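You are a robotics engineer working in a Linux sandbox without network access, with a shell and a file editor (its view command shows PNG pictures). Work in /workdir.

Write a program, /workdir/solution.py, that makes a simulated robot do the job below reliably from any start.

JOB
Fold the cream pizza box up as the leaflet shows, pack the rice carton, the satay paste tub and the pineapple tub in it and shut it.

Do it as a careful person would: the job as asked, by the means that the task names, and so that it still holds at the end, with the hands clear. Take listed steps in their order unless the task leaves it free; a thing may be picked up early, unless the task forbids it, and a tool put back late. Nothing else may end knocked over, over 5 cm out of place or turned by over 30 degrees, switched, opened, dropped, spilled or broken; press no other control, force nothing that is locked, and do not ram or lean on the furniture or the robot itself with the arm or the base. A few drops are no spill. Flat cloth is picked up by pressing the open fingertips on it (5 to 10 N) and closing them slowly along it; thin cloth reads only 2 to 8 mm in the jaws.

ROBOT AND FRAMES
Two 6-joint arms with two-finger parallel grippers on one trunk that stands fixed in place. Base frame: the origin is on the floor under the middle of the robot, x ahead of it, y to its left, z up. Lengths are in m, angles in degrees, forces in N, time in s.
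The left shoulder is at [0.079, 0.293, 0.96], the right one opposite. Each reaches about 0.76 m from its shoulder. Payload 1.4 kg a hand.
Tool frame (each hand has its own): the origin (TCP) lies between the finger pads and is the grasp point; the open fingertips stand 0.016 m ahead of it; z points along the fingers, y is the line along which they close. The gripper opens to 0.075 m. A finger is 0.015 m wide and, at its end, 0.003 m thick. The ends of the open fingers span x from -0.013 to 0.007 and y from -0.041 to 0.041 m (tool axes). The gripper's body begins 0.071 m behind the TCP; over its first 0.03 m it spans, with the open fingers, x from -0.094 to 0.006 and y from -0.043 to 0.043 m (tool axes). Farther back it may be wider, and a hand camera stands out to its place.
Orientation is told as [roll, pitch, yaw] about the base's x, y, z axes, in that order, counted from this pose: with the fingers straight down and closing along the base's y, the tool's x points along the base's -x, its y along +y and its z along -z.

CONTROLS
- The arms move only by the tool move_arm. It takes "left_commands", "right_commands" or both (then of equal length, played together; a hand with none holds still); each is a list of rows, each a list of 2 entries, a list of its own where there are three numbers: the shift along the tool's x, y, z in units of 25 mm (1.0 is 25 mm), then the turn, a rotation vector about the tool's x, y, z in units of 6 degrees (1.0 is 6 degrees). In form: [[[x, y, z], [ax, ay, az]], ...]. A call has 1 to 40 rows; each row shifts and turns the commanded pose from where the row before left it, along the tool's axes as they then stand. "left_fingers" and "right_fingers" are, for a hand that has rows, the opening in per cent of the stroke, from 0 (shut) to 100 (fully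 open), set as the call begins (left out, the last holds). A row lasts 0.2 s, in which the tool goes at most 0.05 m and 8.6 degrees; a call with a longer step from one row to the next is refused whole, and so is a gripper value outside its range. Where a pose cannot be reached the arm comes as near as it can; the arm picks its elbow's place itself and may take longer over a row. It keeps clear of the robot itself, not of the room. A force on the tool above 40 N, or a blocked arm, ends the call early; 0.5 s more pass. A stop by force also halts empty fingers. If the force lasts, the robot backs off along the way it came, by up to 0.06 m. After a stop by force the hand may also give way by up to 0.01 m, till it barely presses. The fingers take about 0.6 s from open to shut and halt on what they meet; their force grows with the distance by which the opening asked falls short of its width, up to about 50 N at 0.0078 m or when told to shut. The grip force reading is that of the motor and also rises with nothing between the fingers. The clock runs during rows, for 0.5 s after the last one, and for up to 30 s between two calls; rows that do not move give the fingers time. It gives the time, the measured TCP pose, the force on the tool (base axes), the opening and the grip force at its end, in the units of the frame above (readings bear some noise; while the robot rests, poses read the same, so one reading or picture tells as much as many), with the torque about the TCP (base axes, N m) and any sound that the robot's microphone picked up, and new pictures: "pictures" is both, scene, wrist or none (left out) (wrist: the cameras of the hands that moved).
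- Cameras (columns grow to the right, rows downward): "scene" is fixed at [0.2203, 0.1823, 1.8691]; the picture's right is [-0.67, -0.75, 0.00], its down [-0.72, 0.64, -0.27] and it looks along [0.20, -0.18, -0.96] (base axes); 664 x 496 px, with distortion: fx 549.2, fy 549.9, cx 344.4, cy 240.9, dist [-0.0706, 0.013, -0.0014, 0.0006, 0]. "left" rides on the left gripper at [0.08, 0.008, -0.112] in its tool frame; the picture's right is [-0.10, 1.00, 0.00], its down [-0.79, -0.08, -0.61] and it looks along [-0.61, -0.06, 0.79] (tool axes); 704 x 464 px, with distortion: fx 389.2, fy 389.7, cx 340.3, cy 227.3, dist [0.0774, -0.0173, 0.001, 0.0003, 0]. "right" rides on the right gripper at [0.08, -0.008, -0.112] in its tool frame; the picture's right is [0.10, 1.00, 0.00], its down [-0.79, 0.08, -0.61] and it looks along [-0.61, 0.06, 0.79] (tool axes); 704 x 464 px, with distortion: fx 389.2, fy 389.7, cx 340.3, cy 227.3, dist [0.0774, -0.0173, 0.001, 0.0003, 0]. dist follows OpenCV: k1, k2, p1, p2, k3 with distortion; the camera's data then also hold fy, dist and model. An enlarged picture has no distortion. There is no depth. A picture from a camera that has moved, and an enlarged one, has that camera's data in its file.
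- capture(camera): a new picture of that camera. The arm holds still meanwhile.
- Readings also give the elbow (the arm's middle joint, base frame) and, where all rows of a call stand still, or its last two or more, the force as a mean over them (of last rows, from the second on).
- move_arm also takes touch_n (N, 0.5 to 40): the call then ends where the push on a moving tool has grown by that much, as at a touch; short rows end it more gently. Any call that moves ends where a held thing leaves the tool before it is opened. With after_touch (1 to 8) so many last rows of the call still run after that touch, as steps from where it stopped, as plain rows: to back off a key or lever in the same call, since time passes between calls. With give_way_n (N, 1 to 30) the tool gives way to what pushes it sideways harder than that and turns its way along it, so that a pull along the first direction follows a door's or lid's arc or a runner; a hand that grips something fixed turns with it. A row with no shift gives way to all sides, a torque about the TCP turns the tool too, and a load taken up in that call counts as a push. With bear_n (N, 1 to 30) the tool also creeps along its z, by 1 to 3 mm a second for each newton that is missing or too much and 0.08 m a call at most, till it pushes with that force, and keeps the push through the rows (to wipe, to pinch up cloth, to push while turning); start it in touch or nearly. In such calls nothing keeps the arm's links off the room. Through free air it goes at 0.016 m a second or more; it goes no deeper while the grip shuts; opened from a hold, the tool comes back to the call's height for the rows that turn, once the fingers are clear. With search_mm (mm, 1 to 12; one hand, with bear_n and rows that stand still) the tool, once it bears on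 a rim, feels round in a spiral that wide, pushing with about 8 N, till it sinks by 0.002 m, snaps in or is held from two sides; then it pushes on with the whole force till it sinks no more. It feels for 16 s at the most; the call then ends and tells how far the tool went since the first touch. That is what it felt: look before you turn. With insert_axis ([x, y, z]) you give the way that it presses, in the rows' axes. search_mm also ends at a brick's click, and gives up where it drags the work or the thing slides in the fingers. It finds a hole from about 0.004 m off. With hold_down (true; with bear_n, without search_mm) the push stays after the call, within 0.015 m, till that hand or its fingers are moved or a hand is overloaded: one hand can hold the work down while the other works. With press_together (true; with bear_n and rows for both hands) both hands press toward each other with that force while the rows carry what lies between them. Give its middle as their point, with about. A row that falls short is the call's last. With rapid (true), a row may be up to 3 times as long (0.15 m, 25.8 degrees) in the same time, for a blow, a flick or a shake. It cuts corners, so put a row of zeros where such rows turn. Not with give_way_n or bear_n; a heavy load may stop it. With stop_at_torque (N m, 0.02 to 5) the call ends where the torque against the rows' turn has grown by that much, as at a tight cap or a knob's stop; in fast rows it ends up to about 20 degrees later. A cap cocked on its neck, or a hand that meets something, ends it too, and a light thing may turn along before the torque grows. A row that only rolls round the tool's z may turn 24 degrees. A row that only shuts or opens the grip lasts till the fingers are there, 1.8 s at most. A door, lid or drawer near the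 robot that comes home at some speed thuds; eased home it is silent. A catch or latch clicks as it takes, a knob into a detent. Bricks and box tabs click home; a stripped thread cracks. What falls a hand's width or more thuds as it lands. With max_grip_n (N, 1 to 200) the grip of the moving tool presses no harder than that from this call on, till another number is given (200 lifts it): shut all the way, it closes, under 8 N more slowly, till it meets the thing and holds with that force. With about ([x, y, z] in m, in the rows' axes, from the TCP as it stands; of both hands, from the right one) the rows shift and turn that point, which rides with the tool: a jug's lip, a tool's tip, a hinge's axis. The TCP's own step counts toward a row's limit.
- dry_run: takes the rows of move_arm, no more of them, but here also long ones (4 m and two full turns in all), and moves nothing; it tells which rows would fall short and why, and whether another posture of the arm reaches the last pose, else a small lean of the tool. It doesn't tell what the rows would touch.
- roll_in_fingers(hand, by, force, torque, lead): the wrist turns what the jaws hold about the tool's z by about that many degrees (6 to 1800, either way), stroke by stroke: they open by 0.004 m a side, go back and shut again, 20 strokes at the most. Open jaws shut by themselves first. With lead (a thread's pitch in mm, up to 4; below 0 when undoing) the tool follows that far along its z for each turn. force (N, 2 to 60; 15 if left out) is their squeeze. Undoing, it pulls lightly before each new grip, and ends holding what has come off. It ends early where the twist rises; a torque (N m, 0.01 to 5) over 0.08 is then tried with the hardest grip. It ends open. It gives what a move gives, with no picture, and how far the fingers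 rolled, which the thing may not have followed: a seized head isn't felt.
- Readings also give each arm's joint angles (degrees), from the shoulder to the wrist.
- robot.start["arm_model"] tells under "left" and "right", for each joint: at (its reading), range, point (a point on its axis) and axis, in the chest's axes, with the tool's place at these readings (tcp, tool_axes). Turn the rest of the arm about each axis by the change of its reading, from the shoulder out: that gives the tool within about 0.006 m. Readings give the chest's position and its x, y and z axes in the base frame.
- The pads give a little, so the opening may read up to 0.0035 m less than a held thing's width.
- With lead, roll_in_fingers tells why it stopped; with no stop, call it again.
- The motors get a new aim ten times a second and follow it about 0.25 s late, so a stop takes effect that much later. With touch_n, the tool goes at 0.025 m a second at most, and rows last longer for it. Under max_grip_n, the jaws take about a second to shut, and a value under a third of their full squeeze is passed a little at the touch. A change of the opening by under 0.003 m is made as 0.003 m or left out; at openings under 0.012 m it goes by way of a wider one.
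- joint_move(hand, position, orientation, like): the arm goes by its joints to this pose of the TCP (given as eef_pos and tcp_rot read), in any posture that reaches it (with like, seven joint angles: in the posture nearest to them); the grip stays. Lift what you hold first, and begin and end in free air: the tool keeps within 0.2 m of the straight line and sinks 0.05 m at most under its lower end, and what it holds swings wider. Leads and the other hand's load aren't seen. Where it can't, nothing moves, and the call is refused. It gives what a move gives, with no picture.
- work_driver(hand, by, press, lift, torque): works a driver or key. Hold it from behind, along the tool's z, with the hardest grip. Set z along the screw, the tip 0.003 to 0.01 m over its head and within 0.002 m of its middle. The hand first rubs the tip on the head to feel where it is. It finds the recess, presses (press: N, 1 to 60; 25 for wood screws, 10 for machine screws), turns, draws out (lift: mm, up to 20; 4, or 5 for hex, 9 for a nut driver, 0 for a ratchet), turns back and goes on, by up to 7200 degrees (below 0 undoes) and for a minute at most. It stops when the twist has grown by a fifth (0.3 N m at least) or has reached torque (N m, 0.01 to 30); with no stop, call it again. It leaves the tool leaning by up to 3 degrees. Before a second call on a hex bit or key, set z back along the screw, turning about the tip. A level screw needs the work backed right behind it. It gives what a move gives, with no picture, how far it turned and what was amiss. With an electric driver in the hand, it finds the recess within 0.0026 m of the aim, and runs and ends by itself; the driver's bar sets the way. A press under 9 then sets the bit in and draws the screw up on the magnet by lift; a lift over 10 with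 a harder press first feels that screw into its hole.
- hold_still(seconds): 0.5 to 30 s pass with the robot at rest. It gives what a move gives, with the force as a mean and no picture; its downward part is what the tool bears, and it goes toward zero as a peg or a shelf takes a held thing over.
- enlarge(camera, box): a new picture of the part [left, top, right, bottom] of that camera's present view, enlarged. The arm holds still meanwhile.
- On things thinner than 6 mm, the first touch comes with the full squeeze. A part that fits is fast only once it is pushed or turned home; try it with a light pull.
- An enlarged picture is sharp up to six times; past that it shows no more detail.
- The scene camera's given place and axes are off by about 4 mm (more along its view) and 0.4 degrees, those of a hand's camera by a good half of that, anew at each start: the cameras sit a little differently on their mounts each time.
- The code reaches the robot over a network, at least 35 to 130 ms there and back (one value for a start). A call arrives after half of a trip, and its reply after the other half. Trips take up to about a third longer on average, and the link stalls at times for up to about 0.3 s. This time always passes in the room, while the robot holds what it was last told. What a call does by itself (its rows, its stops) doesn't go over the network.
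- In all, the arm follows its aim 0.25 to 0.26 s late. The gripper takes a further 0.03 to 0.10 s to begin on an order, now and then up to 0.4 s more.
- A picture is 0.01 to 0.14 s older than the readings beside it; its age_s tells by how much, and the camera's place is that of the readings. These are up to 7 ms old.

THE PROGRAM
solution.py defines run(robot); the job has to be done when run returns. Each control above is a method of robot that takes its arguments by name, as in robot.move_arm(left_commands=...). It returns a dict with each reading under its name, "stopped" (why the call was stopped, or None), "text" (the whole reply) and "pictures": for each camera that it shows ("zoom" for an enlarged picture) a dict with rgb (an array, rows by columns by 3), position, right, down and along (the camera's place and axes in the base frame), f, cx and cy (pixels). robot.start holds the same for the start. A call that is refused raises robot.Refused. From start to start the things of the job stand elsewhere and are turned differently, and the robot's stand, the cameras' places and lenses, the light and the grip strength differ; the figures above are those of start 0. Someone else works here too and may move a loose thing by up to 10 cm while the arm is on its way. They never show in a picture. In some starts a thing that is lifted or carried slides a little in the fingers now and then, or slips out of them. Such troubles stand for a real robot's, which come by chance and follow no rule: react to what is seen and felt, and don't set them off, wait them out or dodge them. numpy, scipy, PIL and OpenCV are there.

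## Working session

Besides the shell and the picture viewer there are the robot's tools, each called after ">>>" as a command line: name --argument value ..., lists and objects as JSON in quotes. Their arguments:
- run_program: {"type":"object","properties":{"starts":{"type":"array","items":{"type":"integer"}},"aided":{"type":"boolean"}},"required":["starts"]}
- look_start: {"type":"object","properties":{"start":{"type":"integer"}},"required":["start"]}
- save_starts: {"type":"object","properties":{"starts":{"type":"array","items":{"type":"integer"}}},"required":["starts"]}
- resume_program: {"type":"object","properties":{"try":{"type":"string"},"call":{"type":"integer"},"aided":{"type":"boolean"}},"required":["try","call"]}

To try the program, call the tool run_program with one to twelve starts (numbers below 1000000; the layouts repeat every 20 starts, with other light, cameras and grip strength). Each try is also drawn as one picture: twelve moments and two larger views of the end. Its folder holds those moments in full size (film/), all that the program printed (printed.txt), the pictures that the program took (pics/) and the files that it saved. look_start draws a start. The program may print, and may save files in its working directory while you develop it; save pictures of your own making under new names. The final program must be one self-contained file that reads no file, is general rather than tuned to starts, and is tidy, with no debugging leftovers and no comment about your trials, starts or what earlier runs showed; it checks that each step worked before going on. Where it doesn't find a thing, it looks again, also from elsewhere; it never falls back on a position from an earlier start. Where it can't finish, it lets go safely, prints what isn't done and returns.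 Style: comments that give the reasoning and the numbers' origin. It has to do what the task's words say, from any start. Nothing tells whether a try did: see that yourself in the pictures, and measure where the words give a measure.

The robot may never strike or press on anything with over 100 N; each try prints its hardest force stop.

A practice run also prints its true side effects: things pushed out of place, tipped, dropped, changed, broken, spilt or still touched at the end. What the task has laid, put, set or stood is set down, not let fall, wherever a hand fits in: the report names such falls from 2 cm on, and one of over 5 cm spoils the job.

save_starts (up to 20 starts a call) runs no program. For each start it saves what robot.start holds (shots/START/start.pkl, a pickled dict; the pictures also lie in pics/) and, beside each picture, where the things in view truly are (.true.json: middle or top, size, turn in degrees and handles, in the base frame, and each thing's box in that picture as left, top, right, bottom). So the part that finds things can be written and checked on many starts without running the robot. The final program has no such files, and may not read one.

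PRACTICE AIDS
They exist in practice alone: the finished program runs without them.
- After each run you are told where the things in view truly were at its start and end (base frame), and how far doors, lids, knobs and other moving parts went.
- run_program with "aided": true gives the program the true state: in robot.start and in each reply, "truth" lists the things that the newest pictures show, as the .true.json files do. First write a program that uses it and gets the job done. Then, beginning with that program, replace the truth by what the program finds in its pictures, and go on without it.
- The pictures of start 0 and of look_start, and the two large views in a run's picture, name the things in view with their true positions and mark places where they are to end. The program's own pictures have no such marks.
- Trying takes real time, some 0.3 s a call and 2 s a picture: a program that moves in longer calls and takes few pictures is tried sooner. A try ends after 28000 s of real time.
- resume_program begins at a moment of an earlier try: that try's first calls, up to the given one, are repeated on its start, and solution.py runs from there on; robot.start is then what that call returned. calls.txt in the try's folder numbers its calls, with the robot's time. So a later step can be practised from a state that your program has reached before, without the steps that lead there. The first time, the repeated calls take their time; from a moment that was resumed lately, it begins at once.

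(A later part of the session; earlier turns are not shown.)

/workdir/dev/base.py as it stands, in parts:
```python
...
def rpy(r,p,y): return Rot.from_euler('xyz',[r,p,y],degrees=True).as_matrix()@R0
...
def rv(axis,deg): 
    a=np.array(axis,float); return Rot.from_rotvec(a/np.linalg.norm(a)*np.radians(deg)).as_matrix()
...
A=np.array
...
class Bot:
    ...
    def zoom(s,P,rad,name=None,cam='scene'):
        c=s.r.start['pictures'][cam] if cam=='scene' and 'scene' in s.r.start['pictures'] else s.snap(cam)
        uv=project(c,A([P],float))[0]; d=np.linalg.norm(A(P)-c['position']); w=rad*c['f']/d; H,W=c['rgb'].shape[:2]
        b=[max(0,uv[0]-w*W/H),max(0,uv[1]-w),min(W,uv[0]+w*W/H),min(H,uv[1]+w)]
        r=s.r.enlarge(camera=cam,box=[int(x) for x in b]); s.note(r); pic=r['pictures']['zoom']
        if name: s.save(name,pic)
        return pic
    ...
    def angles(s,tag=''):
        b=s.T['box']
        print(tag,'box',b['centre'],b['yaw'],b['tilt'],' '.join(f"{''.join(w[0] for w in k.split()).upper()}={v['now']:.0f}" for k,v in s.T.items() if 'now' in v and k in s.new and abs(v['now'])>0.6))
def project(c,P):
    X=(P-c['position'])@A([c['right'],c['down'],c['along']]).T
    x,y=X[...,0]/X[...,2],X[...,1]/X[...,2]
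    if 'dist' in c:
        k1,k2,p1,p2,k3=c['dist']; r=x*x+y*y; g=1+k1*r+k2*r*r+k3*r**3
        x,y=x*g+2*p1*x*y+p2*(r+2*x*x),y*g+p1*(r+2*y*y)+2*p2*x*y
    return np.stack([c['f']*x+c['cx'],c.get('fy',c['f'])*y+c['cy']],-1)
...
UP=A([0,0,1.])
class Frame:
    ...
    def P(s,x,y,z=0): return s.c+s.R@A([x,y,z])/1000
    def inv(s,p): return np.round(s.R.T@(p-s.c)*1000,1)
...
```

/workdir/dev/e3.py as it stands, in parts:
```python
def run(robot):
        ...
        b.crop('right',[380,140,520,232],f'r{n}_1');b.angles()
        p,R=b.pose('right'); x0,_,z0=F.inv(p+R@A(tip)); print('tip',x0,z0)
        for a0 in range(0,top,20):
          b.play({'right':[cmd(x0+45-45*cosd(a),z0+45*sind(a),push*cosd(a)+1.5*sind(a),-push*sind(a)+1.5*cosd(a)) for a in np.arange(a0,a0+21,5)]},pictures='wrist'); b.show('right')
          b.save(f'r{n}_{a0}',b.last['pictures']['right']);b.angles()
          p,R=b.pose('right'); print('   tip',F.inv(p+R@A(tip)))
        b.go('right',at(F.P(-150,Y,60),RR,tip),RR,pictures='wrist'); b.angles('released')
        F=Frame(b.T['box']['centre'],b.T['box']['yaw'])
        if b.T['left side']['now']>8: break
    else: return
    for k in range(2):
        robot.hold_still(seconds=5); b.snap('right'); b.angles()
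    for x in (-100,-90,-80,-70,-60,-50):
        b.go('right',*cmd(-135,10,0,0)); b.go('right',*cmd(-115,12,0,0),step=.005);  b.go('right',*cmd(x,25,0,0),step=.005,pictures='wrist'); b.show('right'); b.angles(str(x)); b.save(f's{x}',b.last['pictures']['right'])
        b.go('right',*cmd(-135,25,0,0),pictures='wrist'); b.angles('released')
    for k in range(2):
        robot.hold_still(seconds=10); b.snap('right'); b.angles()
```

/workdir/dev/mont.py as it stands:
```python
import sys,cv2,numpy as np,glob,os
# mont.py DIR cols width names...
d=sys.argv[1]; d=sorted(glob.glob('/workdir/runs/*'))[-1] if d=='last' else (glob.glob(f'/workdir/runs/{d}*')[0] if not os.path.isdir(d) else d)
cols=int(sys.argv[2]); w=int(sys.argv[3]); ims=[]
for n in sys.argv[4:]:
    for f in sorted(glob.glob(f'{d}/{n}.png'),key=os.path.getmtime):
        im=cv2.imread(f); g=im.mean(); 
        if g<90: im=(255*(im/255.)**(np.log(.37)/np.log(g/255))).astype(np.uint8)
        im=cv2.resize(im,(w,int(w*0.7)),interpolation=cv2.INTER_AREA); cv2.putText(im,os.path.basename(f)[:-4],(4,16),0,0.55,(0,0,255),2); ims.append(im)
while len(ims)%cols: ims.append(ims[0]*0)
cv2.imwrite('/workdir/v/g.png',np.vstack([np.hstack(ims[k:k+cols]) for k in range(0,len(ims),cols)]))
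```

```bash
cd /workdir; cat > dev/model.py <<'E'
TH=3.0
def _sym(half): return half+[(-x,y) for x,y in half[::-1]]
def _panels():
    X,Y=A([1.,0,0]),A([0,1.,0]); P={}
    P['base']=(None,None,None,_sym([(81.5,-86.5),(81.5,86.5)]))
    P['front']=('base',(0,-86.5),-X,_sym([(83,-131.7),(83,-92),(81.5,-86.5)]))
    P['top']=('front',(0,-131.5),-X,_sym([(78.7,-138.5),(78.7,-131.5)]))
    P['inner']=('top',(0,-138.5),-X,_sym([(28,-181.5),(30,-184.5),(60,-184.5),(62,-181.5),(75.8,-181.5),(78.7,-138.5)]))
    P['back']=('base',(0,86.5),X,_sym([(81.5,86.5),(81.5,131.7)]))
    P['lid']=('back',(0,131.5),X,_sym([(77.5,131.5),(77.5,294.6)]))
    P['flap']=('lid',(0,294.6),X,_sym([(72,294.6),(60.5,331)]))
    for s,n in ((-1,'-'),(1,'+')):
        m=lambda pts:[(s*x,y) for x,y in pts][::s]
        P['side'+n]=('base',(s*81.5,0),-s*Y,m([(81.5,-83.5),(126.3,-83.5),(126.3,83.5),(81.5,83.5)]))
        P['fear'+n]=('side'+n,(s*104,-83.3),-X,m([(84.5,-142),(115,-142),(124.7,-122),(124.7,-83.5),(84.5,-83.5)]))
        P['bear'+n]=('side'+n,(s*104,83.3),X,m([(84.5,83.5),(124.7,83.5),(124.7,115.5),(115,135.3),(84.5,135.3)]))
        P['wing'+n]=('lid',(s*77,213),-s*Y,m([(77,138),(84.5,139.3),(92,144.3),(99,152.5),(106.5,164.3),(113.7,178.7),(113.7,273),(77,286.7)]))
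    return P
PANELS=_panels()
TRUE={'front':'front wall','top':'wall top','inner':'inner wall','back':'back wall','lid':'lid','flap':'lid flap','side-':'left side','side+':'right side','fear-':'left front ear','fear+':'right front ear','bear-':'left back ear','bear+':'right back ear','wing-':'left lid wing','wing+':'right lid wing'}
def posed(angles):
    """panel -> (R,t): flat blank coordinates (mm) into the box frame"""
    T={}
    for n,(par,piv,ax,_) in PANELS.items():
        if par is None: T[n]=(np.eye(3),np.zeros(3)); continue
        R,t=T[par]; Q=rv(ax,angles.get(n,0.)); p=A([*piv,TH/2]); T[n]=(R@Q,t+R@(p-Q@p))
    return T
def _inside(poly,q):
    x,y=q[...,0],q[...,1]; c=np.zeros(x.shape,bool)
    for (x0,y0),(x1,y1) in zip(poly,poly[1:]+poly[:1]):
        if y0!=y1: c^=((y0>y)!=(y1>y))&(x<x0+(y-y0)*(x1-x0)/(y1-y0))
    return c
def outline(step=4.,clear=5.):
    """points on the blank's free edges: panel, flat xy, outward normal"""
    out=[]
    for n,(_,_,_,poly) in PANELS.items():
        for a,b in zip(poly,poly[1:]+poly[:1]):
            a,b=A(a,float),A(b,float); L=np.linalg.norm(b-a)
            if L<6: continue
            t=(b-a)/L; nn=A([t[1],-t[0]]); k=int((L-3)/step)+1
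            for s in (np.arange(k)+.5)/k*(L-3)+1.5:
                q=a+t*s
                if not any(_inside(P[3],A([q+nn*d for d in (1,clear/2,clear)])).any() for P in PANELS.values()): out.append((n,q,nn))
    return [o[0] for o in out],A([o[1] for o in out]),A([o[2] for o in out])
E
cat > dev/pnp.py <<'E'
from scipy.optimize import least_squares
from scipy.ndimage import map_coordinates
def cam_of(pic): return A(pic['position'],float),Rot.from_matrix(A([pic['right'],pic['down'],pic['along']]).T).as_matrix()
def proj(pic,cam,P):
    c=dict(pic); c['position']=cam[0]; c['right'],c['down'],c['along']=cam[1].T
    return project(c,P)
def redness(pic):
    im=cv2.GaussianBlur(pic['rgb'].astype(np.float32),(0,0),0.8)+2
    return np.log(im[...,0]/im[...,1]),im
OUT=outline()
def fit_flat(pic,F,cam,verbose=None):
    rg,im=redness(pic); H,W=rg.shape
    g=(rg<-0.03)&(rg>-0.32)&(im[...,1]>40)&(np.log(im[...,2]/im[...,1])<-0.04)
    tab=np.median(rg[g]); card=tab+0.245
    e=im[...,0]-np.exp(tab)*im[...,1]
    bright=np.median(im[...,1][abs(rg-card)<0.05])
    _,q,nn=OUT; P=lambda q,z:F.c+np.c_[q,z*np.ones(len(q))]@F.R.T/1000
    face=np.einsum('ij,ij->i',np.c_[nn,0*nn[:,0]]@F.R.T,cam[0]-P(q,0))>0
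    X=P(q,np.where(face,1.2,TH)); X2=P(q+np.c_[-nn[:,1],nn[:,0]],np.where(face,1.2,TH)); Xo=P(q+nn,np.where(face,1.2,TH))
    piv=F.c
    def move(x): Q=Rot.from_rotvec(x[:3]).as_matrix(); return cam[0]+x[3:],Q@cam[1]
    x=np.zeros(6)
    for rng,sc in ((60,15),(40,8),(25,4),(12,2),(6,1),(4,.6),(4,.5)):
        c=move(x); u=proj(pic,c,X); t=proj(pic,c,X2)-u; n=np.c_[t[:,1],-t[:,0]]; n/=np.linalg.norm(n,axis=1)[:,None]; n*=np.sign(np.einsum('ij,ij->i',n,proj(pic,c,Xo)-u))[:,None]
        D=(X-c[0])@c[1]; ok=(D[:,2]>0.03)&(np.hypot(D[:,0],D[:,1])<1.3*D[:,2])&(u[:,0]>4)&(u[:,0]<W-5)&(u[:,1]>4)&(u[:,1]<H-5)
        s=np.arange(-rng-5,rng+5.1,.5); pts=u[ok,None]+n[ok,None]*s[None,:,None]; co=[pts[...,1],pts[...,0]]
        R_=map_coordinates(rg,co,order=1,cval=9); E=map_coordinates(e,co,order=1); G=map_coordinates(im[...,1],co,order=1)
        k=8; good=(abs(R_[:,:-2*k]-card)<0.09)&(abs(R_[:,2*k:]-tab)<0.09)&(G[:,:-2*k]>0.45*bright)&(G[:,2*k:]>0.15*bright)
        gr=(E[:,k-2:-k-2]-E[:,k+2:-k+2])*good; sm=s[k:-k]
        j=np.argmax(gr*np.exp(-(sm/rng)**2),1); ii=np.arange(len(j)); hit=gr[ii,j]>0.03*bright
        w=np.clip(E[:,k-2:-k-2]-E[:,k+2:-k+2],0,None)**2*(abs(sm[None]-sm[j][:,None])<=1.6); d=(w*sm).sum(1)/(w.sum(1)+1e-9)
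        idx=np.where(ok)[0][hit]; m=u[idx]+n[idx]*d[hit,None]
        if len(idx)<20: return None
        f=lambda x:np.r_[np.einsum('ij,ij->i',proj(pic,move(x),X[idx])-m,n[idx]),sc*x[:3]/0.05,sc*x[3:]/0.01]
        r=least_squares(f,x,loss='cauchy',f_scale=sc,x_scale=0.01); x=r.x
    res=r.fun[:-6]; cov=np.linalg.inv(r.jac.T@r.jac)*0.5**2
    if verbose:
        v=pic['rgb'][...,::-1].copy()
        for a in proj(pic,move(x),X)[ok]: cv2.circle(v,tuple(int(z) for z in a),1,(255,0,0),-1)
        for a,z in zip(m,res): cv2.circle(v,tuple(int(z) for z in a),1,(0,255,0) if abs(z)<1 else (0,0,255),-1)
        cv2.imwrite(verbose,v)
    return move(x),(abs(res)<1).sum(),len(res),np.median(abs(res)),np.sqrt(np.diag(cov)),(idx,res,m,n[idx],X[idx])
def true_frame(things):
    T={t['name'].replace('cream pizza box ',''):t for t in things}; S=[];D=[]
    C={'cream pizza box':(0,0),'left side':(-104,0),'right side':(104,0),'front wall':(0,-109),'back wall':(0,109),'lid':(0,213),'lid flap':(0,313),'inner wall':(0,-160.7),'wall top':(0,-135),'left back ear':(-104,108.8),'right back ear':(104,108.8),'left front ear':(-104,-111.8),'right front ear':(104,-111.8)}
    for k,v in C.items():
        if k in T: S.append(v); D.append(T[k]['centre'][:2])
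    S=A(S)/1000;D=A(D); s=S-S.mean(0); d=D-D.mean(0); a=np.arctan2((s[:,0]*d[:,1]-s[:,1]*d[:,0]).sum(),(s*d).sum())
    return Frame(D.mean(0)-rv(UP,np.degrees(a))[:2,:2]@S.mean(0),np.degrees(a))
E
cat > dev/L.py <<'E'
for f in ('base','kin','model','pnp'): exec(open(f'/workdir/dev/{f}.py').read())
print=builtins.print
import glob,json,time,os,sys
E
cat > /tmp/t.py <<'E'
exec(open('/workdir/dev/L.py').read())
np.set_printoptions(precision=1)
for d in sorted(glob.glob('/workdir/runs/01[34]*')):
    out,st=pickle.load(open(d+'/cal.pkl','rb')); F=true_frame([t for o in out for t in o[1]['truth']]); print(d,F.c,F.yaw); rec=[]
    for i,(h,r,cmd) in enumerate(out[:-1]):
        pic=r['pictures'][h]; cam=cam_of(pic); o=fit_flat(pic,F,cam,f'/workdir/v/f{i}.png')
        if o is None: print(i,'none'); continue
        p,R=A(r[h+'_eef_pos']),rpy(*r[h+'_tcp_rot']); Q=o[0][1]@cam[1].T; pt=o[0][0]+Q@(p-cam[0])
        if '14' in d[-3:] and i%2==0: print(i,h,o[1],o[2],round(o[3],2),'rot',np.degrees(Rot.from_matrix(Q).as_rotvec()),'tcp',(pt-p)*1000,'sd',np.degrees(o[4][:3]).max().round(2),A(r[h+'_joint angles']))
        rec.append((h,A(r[h+'_joint angles'])[[0,1,3,4,5,6]],p,R,cam,o,cmd))
    pickle.dump((rec,F.c,F.yaw),open(d+'/rec.pkl','wb'))
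E
python3 /tmp/t.py; python3 dev/mont.py v 4 480 f0 f1 f2 f3 f22 f23 f24 f25
```

```text
/workdir/runs/013_start10 [0.3 0.1 0.7] 18.238439864448317
/workdir/runs/013_start14 [0.4 0.  0.7] -3.8439918264942903
0 left 164 172 0.11 rot [0.9 0.3 2. ] tcp [-1.2 -0.7  2.4] sd 0.07 [33.6 38.4  0.  79.6 59.6 90.5 76. ]
2 left 112 113 0.06 rot [-0.2 -0.3  2. ] tcp [-2.8 10.   0.6] sd 0.18 [ 56.9  47.3   0.   67.5  60.4 115.1 -44.2]
4 left 117 119 0.07 rot [ 0.5 -0.5  2.1] tcp [ 1.  -1.4 -1.1] sd 0.16 [ 50.1  56.    0.   55.7  69.9 105.2  88.9]
6 left 117 120 0.07 rot [1.  0.2 1.5] tcp [-5.2  7.3  1.4] sd 0.1 [51.4 32.7  0.  98.5 40.4 93.7  3. ]
8 left 114 114 0.08 rot [0.5 0.3 1.8] tcp [-3.7 -1.3  1.4] sd 0.21 [ 35.3  36.3   0.   86.6  53.5 102.1  47.9]
10 left 202 204 0.07 rot [ 0.3 -0.9  1.8] tcp [-2.5  2.   2.5] sd 0.06 [ 46.2  42.8   0.   73.7  77.3 104.8   9.5]
12 left 183 185 0.08 rot [0.4 0.5 2.1] tcp [-4.3  6.4  2.2] sd 0.07 [ 20.3  13.1   0.  114.4  45.6  83.8 -61.2]
14 left 200 204 0.1 rot [1.4 0.5 1.8] tcp [-0.6 -0.8  1. ] sd 0.07 [39.  39.8  0.  77.  61.1 79.1 85.7]
16 left 136 137 0.05 rot [1.  0.9 2.1] tcp [-0.5  9.8 -0.1] sd 0.13 [ 45.7  15.9   0.  120.5  24.8  80.7 -76.5]
18 left 104 106 0.06 rot [0.8 0.4 2. ] tcp [-2.3  8.3  2.4] sd 0.16 [ 50.1  55.5   0.   59.2  64.5  89.1 -20.5]
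20 left 136 140 0.08 rot [ 1.  -0.2  1.8] tcp [-5.3  2.   0.4] sd 0.17 [49.2 50.9  0.  53.1 76.5 93.8 29.2]
22 right 133 133 0.06 rot [-0.7 -0.6  0.8] tcp [2.  1.6 0.7] sd 0.12 [ 54.8  19.3   0.  108.5  47.4 102.7 -68.9]
24 right 155 156 0.07 rot [-0.7 -1.   0.9] tcp [ 1.3  0.6 -3. ] sd 0.09 [ 59.5  50.3   0.   61.4  79.7 110.1  99.2]
26 right 157 158 0.09 rot [-1.1 -0.9  1.1] tcp [ 2.  -1.9 -2.9] sd 0.07 [ 63.2  41.    0.   84.1  36.1 101.4 -10.4]
28 right 177 178 0.04 rot [-0.9 -1.1  1. ] tcp [ 0.8  1.2 -0.2] sd 0.09 [ 38.   45.8   0.   62.6  62.6  82.3 -57.8]
30 right 157 161 0.07 rot [-0.5 -0.3  0.7] tcp [ 3.   0.4 -0.3] sd 0.09 [ 35.3  38.8   0.   86.2  54.1  89.  -74.8]
32 right 102 102 0.06 rot [-0.9 -0.2  0.9] tcp [ 3.1  0.6 -1.3] sd 0.21 [ 45.7  46.3   0.   64.1  69.3  95.  -43.7]
34 right 118 120 0.07 rot [-0.7 -0.5  0.9] tcp [ 2.2  2.1 -1.1] sd 0.17 [ 47.1  55.1   0.   59.1  74.3 107.7 -61.2]
36 right 184 184 0.11 rot [-1.  -1.1  0.8] tcp [ 1.4 -1.5 -2.9] sd 0.07 [52.9 46.6  0.  64.7 59.8 94.2 33.4]
38 right 187 188 0.1 rot [-0.9 -0.8  1.1] tcp [ 0.5  1.9 -1.1] sd 0.06 [ 43.2  52.1   0.   59.5  66.4  93.5 -13. ]
40 right 175 177 0.06 rot [-0.7 -1.   0.9] tcp [ 1.5  1.  -2.1] sd 0.07 [ 41.2  56.7   0.   54.1  62.6  70.1 -58.4]
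42 right 146 146 0.08 rot [-0.7 -0.5  1.1] tcp [3.  2.  0.1] sd 0.11 [ 51.   28.4   0.   91.2  56.9 101.2 -47.2]
```

View /workdir/v/g.png

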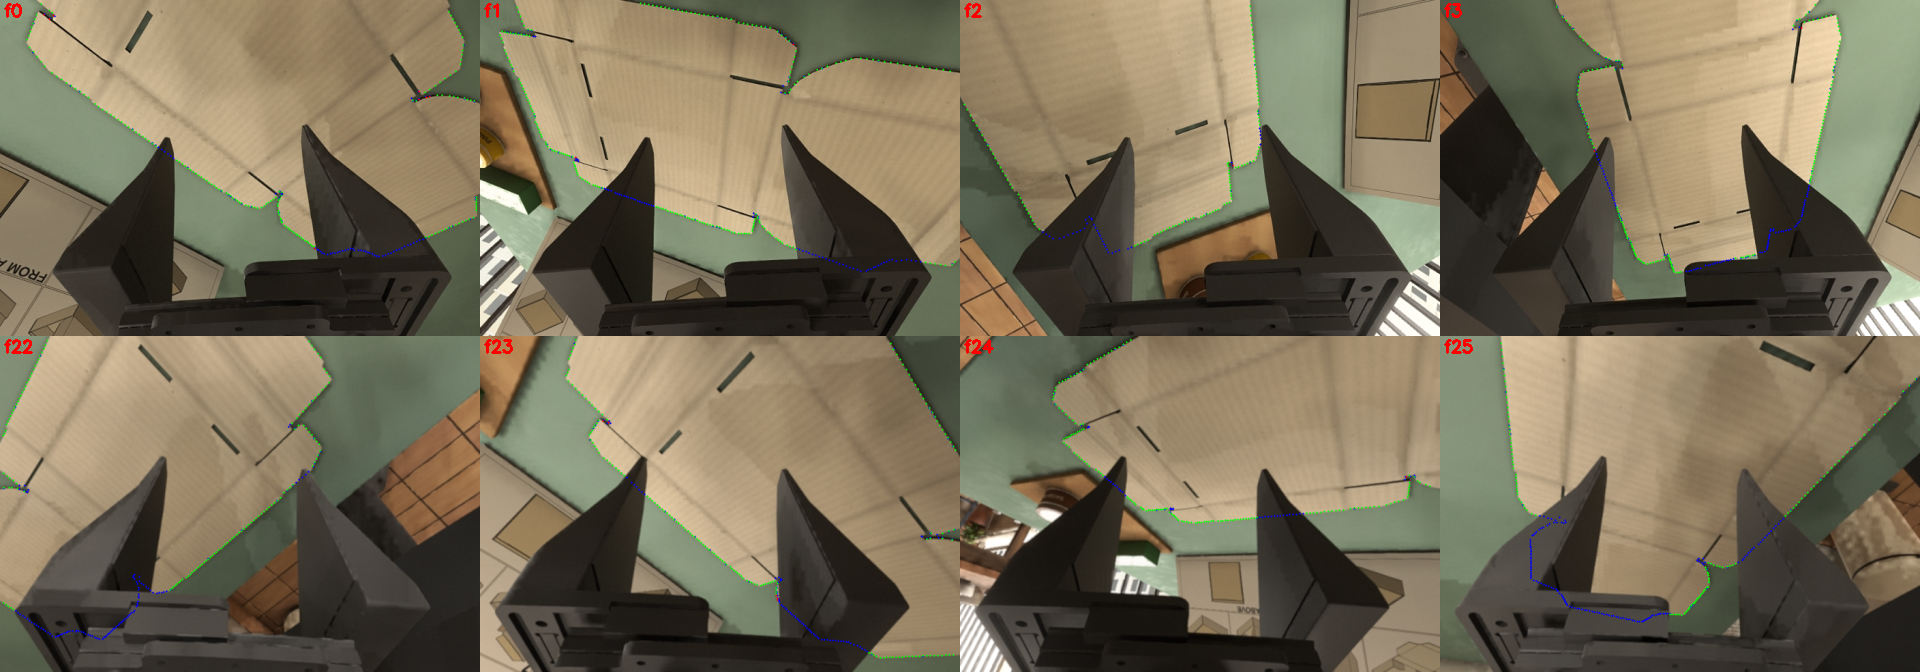

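```bash
cd /workdir; ls; wc -l dev/*; cat dev/base.py
```

```text
dev
pics
runs
shots
solution.py
start0
v
    3 dev/L.py
  101 dev/base.py
   15 dev/e1.py
   28 dev/e2.py
   36 dev/e3.py
   19 dev/e4.py
   19 dev/e5.py
   21 dev/e6.py
   42 dev/kin.py
   44 dev/model.py
   11 dev/mont.py
   49 dev/pnp.py
   21 dev/rect.py
   21 dev/rect2.py
   12 dev/top.py
  442 total
import numpy as np, cv2, pickle
from scipy.spatial.transform import Rotation as Rot
np.set_printoptions(precision=4,suppress=True,linewidth=200)
R0=np.diag([-1.,1,-1])
def rpy(r,p,y): return Rot.from_euler('xyz',[r,p,y],degrees=True).as_matrix()@R0
def to_rpy(R): return Rot.from_matrix(R@R0).as_euler('xyz',degrees=True)
def rv(axis,deg): 
    a=np.array(axis,float); return Rot.from_rotvec(a/np.linalg.norm(a)*np.radians(deg)).as_matrix()
def ang(A,B): return np.degrees(Rot.from_matrix(A.T@B).magnitude())
A=np.array
import builtins
def print(*a):
    with open('log.txt','a') as f: builtins.print(*a,file=f)
class Bot:
    def __init__(s,robot,cmd=None):
        s.r=robot; s.last=robot.start; s.n=0; s.T={}
        s.cmd=cmd or {h:s.pose(h) for h in ('left','right')}
        s.note(robot.start)
    def note(s,r):
        t=r.get('truth')
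        if t:
            if isinstance(t,dict): t=t['things']
            s.new=[]
            for x in t:
                n=x['name'].replace('cream pizza ','');n=n.replace('box ','') if n!='box' else n
                s.T[n]=x; s.new.append(n)
    def extra(s):
        for l in s.last['text'].split('\n'):
            if not l.startswith(('t:','left_','right_','chest','left joints allow','right joints allow')): print('   >>',l)
    def pose(s,h): return A(s.last[h+'_eef_pos']),rpy(*s.last[h+'_tcp_rot'])
    def rows(s,h,way):
        p,R=s.cmd[h]; out=[]
        for q,Q in way:
            out.append([list(R.T@(q-p)/0.025),list(np.degrees(Rot.from_matrix(R.T@Q).as_rotvec())/6)]); p,R=q,Q
        return out
    def line(s,a,b,step=0.03,dang=7,n=None):
        (p,R),(q,Q)=a,b
        n=n or max(1,int(np.ceil(max(np.linalg.norm(q-p)/step,ang(R,Q)/dang))))
        w=Rot.from_matrix(R.T@Q).as_rotvec()
        return [(p+(q-p)*k/n,R@Rot.from_rotvec(w*k/n).as_matrix()) for k in range(1,n+1)]
    def play(s,ways,fingers={},**kw):
        if len(ways)==1:
            for h,w in ways.items(): ways={h:[x for a,c in zip([s.cmd[h]]+w,w) for x in s.line(a,c,0.048,8.3)]}
        n=max(len(w) for w in ways.values())
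        ways={h:w+[w[-1]]*(n-len(w)) for h,w in ways.items()}
        for i in range(0,n,40):
            a={h+'_commands':s.rows(h,w[i:i+40]) for h,w in ways.items()}
            for h,f in fingers.items(): a[h+'_fingers']=f
            k=dict(kw)
            if i+40<n: k.pop('pictures',None)
            s.last=s.r.move_arm(**a,**k); s.note(s.last); s.extra()
            for h,w in ways.items(): s.cmd[h]=w[i:i+40][-1]
            with open('data.pkl','ab') as fo: pickle.dump((dict(s.cmd),{k:v for k,v in s.last.items() if k not in ('pictures','truth','text')}),fo)
            if s.last['stopped']:
                print('STOP',s.last['stopped'])
                for h in ways: s.cmd[h]=s.pose(h)
                break
        return s.last
    def go(s,h,p,R=None,f=None,step=0.03,**kw):
        R=s.cmd[h][1] if R is None else R
        return s.play({h:s.line(s.cmd[h],(A(p,float),R),step)},{} if f is None else {h:f},**kw)
    def show(s,h,tag=''):
        p,R=s.pose(h); c,C=s.cmd[h]
        print(tag,h,'t',s.last['t'],'pos',p,'err mm',np.round((p-c)*1000,1),'rot',np.round(np.degrees(Rot.from_matrix(R@C.T).as_rotvec()),1),'F',s.last[h+'_ft_force'],'gap',s.last[h+'_finger_gap'])
    def save(s,name,pic):
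        cv2.imwrite(name+'.png',pic['rgb'][...,::-1]); pickle.dump(pic,open(name+'.pkl','wb'))
    def snap(s,cam,name=None):
        r=s.r.capture(camera=cam); s.note(r); pic=r['pictures'][cam]
        if name: s.save(name,pic)
        return pic
    def zoom(s,P,rad,name=None,cam='scene'):
        c=s.r.start['pictures'][cam] if cam=='scene' and 'scene' in s.r.start['pictures'] else s.snap(cam)
        uv=project(c,A([P],float))[0]; d=np.linalg.norm(A(P)-c['position']); w=rad*c['f']/d; H,W=c['rgb'].shape[:2]
        b=[max(0,uv[0]-w*W/H),max(0,uv[1]-w),min(W,uv[0]+w*W/H),min(H,uv[1]+w)]
        r=s.r.enlarge(camera=cam,box=[int(x) for x in b]); s.note(r); pic=r['pictures']['zoom']
        if name: s.save(name,pic)
        return pic
    def crop(s,cam,box,name):
        r=s.r.enlarge(camera=cam,box=box); s.note(r); s.save(name,r['pictures']['zoom'])
    def angles(s,tag=''):
        b=s.T['box']
        print(tag,'box',b['centre'],b['yaw'],b['tilt'],' '.join(f"{''.join(w[0] for w in k.split()).upper()}={v['now']:.0f}" for k,v in s.T.items() if 'now' in v and k in s.new and abs(v['now'])>0.6))
def project(c,P):
    X=(P-c['position'])@A([c['right'],c['down'],c['along']]).T
    x,y=X[...,0]/X[...,2],X[...,1]/X[...,2]
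    if 'dist' in c:
        k1,k2,p1,p2,k3=c['dist']; r=x*x+y*y; g=1+k1*r+k2*r*r+k3*r**3
        x,y=x*g+2*p1*x*y+p2*(r+2*x*x),y*g+p1*(r+2*y*y)+2*p2*x*y
    return np.stack([c['f']*x+c['cx'],c.get('fy',c['f'])*y+c['cy']],-1)
def unit(v): v=A(v,float); return v/np.linalg.norm(v)
def tool(z,xh):
    z=unit(z); x=unit(A(xh,float)-z*(z@A(xh,float))); return np.stack([x,np.cross(z,x),z],1)
UP=A([0,0,1.])
class Frame:
    def __init__(s,c,yaw):
        s.c=A([c[0],c[1],0.74]); s.R=rv(UP,yaw); s.ex,s.ey=s.R[:,0],s.R[:,1]; s.yaw=yaw
    def P(s,x,y,z=0): return s.c+s.R@A([x,y,z])/1000
    def inv(s,p): return np.round(s.R.T@(p-s.c)*1000,1)
def sind(a): return np.sin(np.radians(a))
def cosd(a): return np.cos(np.radians(a))
def at(P,R,tip): return P-R@A(tip)
```

```bash
cd /workdir; cat dev/kin.py dev/model.py dev/pnp.py dev/L.py dev/mont.py
```

```text
def fk_model(m,q):
    """Frames by the start's arm model; returns TCP, R (base frame, chest at z .96)."""
    R=np.eye(3); t=np.zeros(3)
    for i in range(7):
        ax=A(m['axis'][i])
        if not ax.any(): continue
        Q=rv(ax,q[i]-m['at'][i]); p=A(m['point'][i])
        t=t+R@(p-Q@p); R=R@Q
    return R@A(m['tcp'])+t+A([0,0,.96]),R@A(m['tool_axes']).T
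L1,L2,L3,L4,OFF=0.264,0.2522,0.074,0.1665,0.0437
def ik(h,p,R):
    """joint angles (6) as the robot reads them, margin (deg, m), and link points"""
    sg=1 if h=='left' else -1
    B=A([0.06,0.3*sg,0.96]); W=p-OFF*R[:,0]-L4*R[:,2]
    az=np.arctan2(W[1]-B[1],W[0]-B[0]); r=A([np.cos(az),np.sin(az),0]); n=A([-r[1],r[0],0]); z=R[:,2]
    side=np.arcsin(np.clip(z@n,-1,1)); pit=np.arctan2(z@r,-z[2])   # pit: 0 down, + outward
    u=np.sin(pit)*r+A([0,0,-np.cos(pit)]); a5=np.cos(pit)*r+A([0,0,np.sin(pit)])
    J4=W-L3*u; S=B+0.02*r; d=J4-S; dr,dz=d@r,d[2]; D=np.hypot(dr,dz)
    reach=L1+L2-D; Dc=min(D,L1+L2-1e-6)
    al=np.arccos(np.clip((L1*L1+Dc*Dc-L2*L2)/(2*L1*Dc),-1,1)); q2=np.pi/2-np.arctan2(dz,dr)-al
    E=S+L1*(np.sin(q2)*r+A([0,0,np.cos(q2)])); f=J4-E; fa=np.arctan2(f@r,f[2])
    q3=np.degrees(fa-q2)+13.76; q4=180-np.degrees(pit)-np.degrees(q2)-q3
    q6=np.degrees(np.arctan2(np.cross(-a5,R[:,0])@(-z),-a5@R[:,0]))
    q=A([-sg*np.degrees(az),np.degrees(q2),q3,q4,90+sg*np.degrees(side),sg*q6])
    lo=A([-148,-88,2,-88,2,-118]); hi=A([173,118,175,88,178,118])
    return q,min((q-lo).min(),(hi-q).min()),reach,(S,E,J4,W)
def fk(h,q):
    """TCP pose and Jacobian (about the TCP) for six joint readings."""
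    sg=1 if h=='left' else -1
    B=A([0.06,0.3*sg,0.96]); az=-sg*q[0]; r=A([cosd(az),sind(az),0]); n=A([-r[1],r[0],0])
    S=B+0.02*r; E=S+L1*(sind(q[1])*r+cosd(q[1])*UP); fa=q[1]+q[2]-13.76
    J4=E+L2*(sind(fa)*r+cosd(fa)*UP); pit=180-q[1]-q[2]-q[3]
    u=sind(pit)*r-cosd(pit)*UP; a5=cosd(pit)*r+sind(pit)*UP; W=J4+L3*u
    side=sg*(q[4]-90); z=cosd(side)*u+sind(side)*n
    x=rv(-z,sg*q[5])@(-a5); R=np.stack([x,np.cross(z,x),z],1); p=W+OFF*x+L4*z
    J=A([np.r_[np.cross(a,p-o),a] for a,o in ((-sg*UP,B),(n,S),(n,E),(n,J4),(sg*a5,W),(-sg*z,W))]).T
    return p,R,J
KQ=A([80,80,80,10,10,10.])
def pushing(h,p,R,f,at=(0,0,0)):
    """command that makes the tool, resting at (p,R), push with f at the tool point at"""
    q=ik(h,p,R)[0]; J=fk(h,q)[2]
    return fk(h,q+np.degrees(J.T@np.r_[f,np.cross(R@A(at),f)]/KQ))[:2]
TH=3.0
def _sym(half): return half+[(-x,y) for x,y in half[::-1]]
def _panels():
    X,Y=A([1.,0,0]),A([0,1.,0]); P={}
    P['base']=(None,None,None,_sym([(81.5,-86.5),(81.5,86.5)]))
    P['front']=('base',(0,-86.5),-X,_sym([(83,-131.7),(83,-92),(81.5,-86.5)]))
    P['top']=('front',(0,-131.5),-X,_sym([(78.7,-138.5),(78.7,-131.5)]))
    P['inner']=('top',(0,-138.5),-X,_sym([(28,-181.5),(30,-184.5),(60,-184.5),(62,-181.5),(75.8,-181.5),(78.7,-138.5)]))
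    P['back']=('base',(0,86.5),X,_sym([(81.5,86.5),(81.5,131.7)]))
    P['lid']=('back',(0,131.5),X,_sym([(77.5,131.5),(77.5,294.6)]))
    P['flap']=('lid',(0,294.6),X,_sym([(72,294.6),(60.5,331)]))
    for s,n in ((-1,'-'),(1,'+')):
        m=lambda pts:[(s*x,y) for x,y in pts][::s]
        P['side'+n]=('base',(s*81.5,0),-s*Y,m([(81.5,-83.5),(126.3,-83.5),(126.3,83.5),(81.5,83.5)]))
        P['fear'+n]=('side'+n,(s*104,-83.3),-X,m([(84.5,-142),(115,-142),(124.7,-122),(124.7,-83.5),(84.5,-83.5)]))
        P['bear'+n]=('side'+n,(s*104,83.3),X,m([(84.5,83.5),(124.7,83.5),(124.7,115.5),(115,135.3),(84.5,135.3)]))
        P['wing'+n]=('lid',(s*77,213),-s*Y,m([(77,138),(84.5,139.3),(92,144.3),(99,152.5),(106.5,164.3),(113.7,178.7),(113.7,273),(77,286.7)]))
    return P
PANELS=_panels()
TRUE={'front':'front wall','top':'wall top','inner':'inner wall','back':'back wall','lid':'lid','flap':'lid flap','side-':'left side','side+':'right side','fear-':'left front ear','fear+':'right front ear','bear-':'left back ear','bear+':'right back ear','wing-':'left lid wing','wing+':'right lid wing'}
def posed(angles):
    """panel -> (R,t): flat blank coordinates (mm) into the box frame"""
    T={}
    for n,(par,piv,ax,_) in PANELS.items():
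        if par is None: T[n]=(np.eye(3),np.zeros(3)); continue
        R,t=T[par]; Q=rv(ax,angles.get(n,0.)); p=A([*piv,TH/2]); T[n]=(R@Q,t+R@(p-Q@p))
    return T
def _inside(poly,q):
    x,y=q[...,0],q[...,1]; c=np.zeros(x.shape,bool)
    for (x0,y0),(x1,y1) in zip(poly,poly[1:]+poly[:1]):
        if y0!=y1: c^=((y0>y)!=(y1>y))&(x<x0+(y-y0)*(x1-x0)/(y1-y0))
    return c
def outline(step=4.,clear=5.):
    """points on the blank's free edges: panel, flat xy, outward normal"""
    out=[]
    for n,(_,_,_,poly) in PANELS.items():
        for a,b in zip(poly,poly[1:]+poly[:1]):
            a,b=A(a,float),A(b,float); L=np.linalg.norm(b-a)
            if L<6: continue
            t=(b-a)/L; nn=A([t[1],-t[0]]); k=int((L-3)/step)+1
            for s in (np.arange(k)+.5)/k*(L-3)+1.5:
                q=a+t*s
                if not any(_inside(P[3],A([q+nn*d for d in (1,clear/2,clear)])).any() for P in PANELS.values()): out.append((n,q,nn))
    return [o[0] for o in out],A([o[1] for o in out]),A([o[2] for o in out])
from scipy.optimize import least_squares
from scipy.ndimage import map_coordinates
def cam_of(pic): return A(pic['position'],float),Rot.from_matrix(A([pic['right'],pic['down'],pic['along']]).T).as_matrix()
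def proj(pic,cam,P):
    c=dict(pic); c['position']=cam[0]; c['right'],c['down'],c['along']=cam[1].T
    return project(c,P)
def redness(pic):
    im=cv2.GaussianBlur(pic['rgb'].astype(np.float32),(0,0),0.8)+2
    return np.log(im[...,0]/im[...,1]),im
OUT=outline()
def fit_flat(pic,F,cam,verbose=None):
    rg,im=redness(pic); H,W=rg.shape
    g=(rg<-0.03)&(rg>-0.32)&(im[...,1]>40)&(np.log(im[...,2]/im[...,1])<-0.04)
    tab=np.median(rg[g]); card=tab+0.245
    e=im[...,0]-np.exp(tab)*im[...,1]
    bright=np.median(im[...,1][abs(rg-card)<0.05])
    _,q,nn=OUT; P=lambda q,z:F.c+np.c_[q,z*np.ones(len(q))]@F.R.T/1000
    face=np.einsum('ij,ij->i',np.c_[nn,0*nn[:,0]]@F.R.T,cam[0]-P(q,0))>0
    X=P(q,np.where(face,1.2,TH)); X2=P(q+np.c_[-nn[:,1],nn[:,0]],np.where(face,1.2,TH)); Xo=P(q+nn,np.where(face,1.2,TH))
    piv=F.c
    def move(x): Q=Rot.from_rotvec(x[:3]).as_matrix(); return cam[0]+x[3:],Q@cam[1]
    x=np.zeros(6)
    for rng,sc in ((60,15),(40,8),(25,4),(12,2),(6,1),(4,.6),(4,.5)):
        c=move(x); u=proj(pic,c,X); t=proj(pic,c,X2)-u; n=np.c_[t[:,1],-t[:,0]]; n/=np.linalg.norm(n,axis=1)[:,None]; n*=np.sign(np.einsum('ij,ij->i',n,proj(pic,c,Xo)-u))[:,None]
        D=(X-c[0])@c[1]; ok=(D[:,2]>0.03)&(np.hypot(D[:,0],D[:,1])<1.3*D[:,2])&(u[:,0]>4)&(u[:,0]<W-5)&(u[:,1]>4)&(u[:,1]<H-5)
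        s=np.arange(-rng-5,rng+5.1,.5); pts=u[ok,None]+n[ok,None]*s[None,:,None]; co=[pts[...,1],pts[...,0]]
        R_=map_coordinates(rg,co,order=1,cval=9); E=map_coordinates(e,co,order=1); G=map_coordinates(im[...,1],co,order=1)
        k=8; good=(abs(R_[:,:-2*k]-card)<0.09)&(abs(R_[:,2*k:]-tab)<0.09)&(G[:,:-2*k]>0.45*bright)&(G[:,2*k:]>0.15*bright)
        gr=(E[:,k-2:-k-2]-E[:,k+2:-k+2])*good; sm=s[k:-k]
        j=np.argmax(gr*np.exp(-(sm/rng)**2),1); ii=np.arange(len(j)); hit=gr[ii,j]>0.03*bright
        w=np.clip(E[:,k-2:-k-2]-E[:,k+2:-k+2],0,None)**2*(abs(sm[None]-sm[j][:,None])<=1.6); d=(w*sm).sum(1)/(w.sum(1)+1e-9)
        idx=np.where(ok)[0][hit]; m=u[idx]+n[idx]*d[hit,None]
        if len(idx)<20: return None
        f=lambda x:np.r_[np.einsum('ij,ij->i',proj(pic,move(x),X[idx])-m,n[idx]),sc*x[:3]/0.05,sc*x[3:]/0.01]
        r=least_squares(f,x,loss='cauchy',f_scale=sc,x_scale=0.01); x=r.x
    res=r.fun[:-6]; cov=np.linalg.inv(r.jac.T@r.jac)*0.5**2
    if verbose:
        v=pic['rgb'][...,::-1].copy()
        for a in proj(pic,move(x),X)[ok]: cv2.circle(v,tuple(int(z) for z in a),1,(255,0,0),-1)
        for a,z in zip(m,res): cv2.circle(v,tuple(int(z) for z in a),1,(0,255,0) if abs(z)<1 else (0,0,255),-1)
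        cv2.imwrite(verbose,v)
    return move(x),(abs(res)<1).sum(),len(res),np.median(abs(res)),np.sqrt(np.diag(cov)),(idx,res,m,n[idx],X[idx])
def true_frame(things):
    T={t['name'].replace('cream pizza box ',''):t for t in things}; S=[];D=[]
    C={'cream pizza box':(0,0),'left side':(-104,0),'right side':(104,0),'front wall':(0,-109),'back wall':(0,109),'lid':(0,213),'lid flap':(0,313),'inner wall':(0,-160.7),'wall top':(0,-135),'left back ear':(-104,108.8),'right back ear':(104,108.8),'left front ear':(-104,-111.8),'right front ear':(104,-111.8)}
    for k,v in C.items():
        if k in T: S.append(v); D.append(T[k]['centre'][:2])
    S=A(S)/1000;D=A(D); s=S-S.mean(0); d=D-D.mean(0); a=np.arctan2((s[:,0]*d[:,1]-s[:,1]*d[:,0]).sum(),(s*d).sum())
    return Frame(D.mean(0)-rv(UP,np.degrees(a))[:2,:2]@S.mean(0),np.degrees(a))
for f in ('base','kin','model','pnp'): exec(open(f'/workdir/dev/{f}.py').read())
print=builtins.print
import glob,json,time,os,sys
import sys,cv2,numpy as np,glob,os
# mont.py DIR cols width names...
d=sys.argv[1]; d=sorted(glob.glob('/workdir/runs/*'))[-1] if d=='last' else (glob.glob(f'/workdir/runs/{d}*')[0] if not os.path.isdir(d) else d)
cols=int(sys.argv[2]); w=int(sys.argv[3]); ims=[]
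for n in sys.argv[4:]:
    for f in sorted(glob.glob(f'{d}/{n}.png'),key=os.path.getmtime):
        im=cv2.imread(f); g=im.mean(); 
        if g<90: im=(255*(im/255.)**(np.log(.37)/np.log(g/255))).astype(np.uint8)
        im=cv2.resize(im,(w,int(w*0.7)),interpolation=cv2.INTER_AREA); cv2.putText(im,os.path.basename(f)[:-4],(4,16),0,0.55,(0,0,255),2); ims.append(im)
while len(ims)%cols: ims.append(ims[0]*0)
cv2.imwrite('/workdir/v/g.png',np.vstack([np.hstack(ims[k:k+cols]) for k in range(0,len(ims),cols)]))
```

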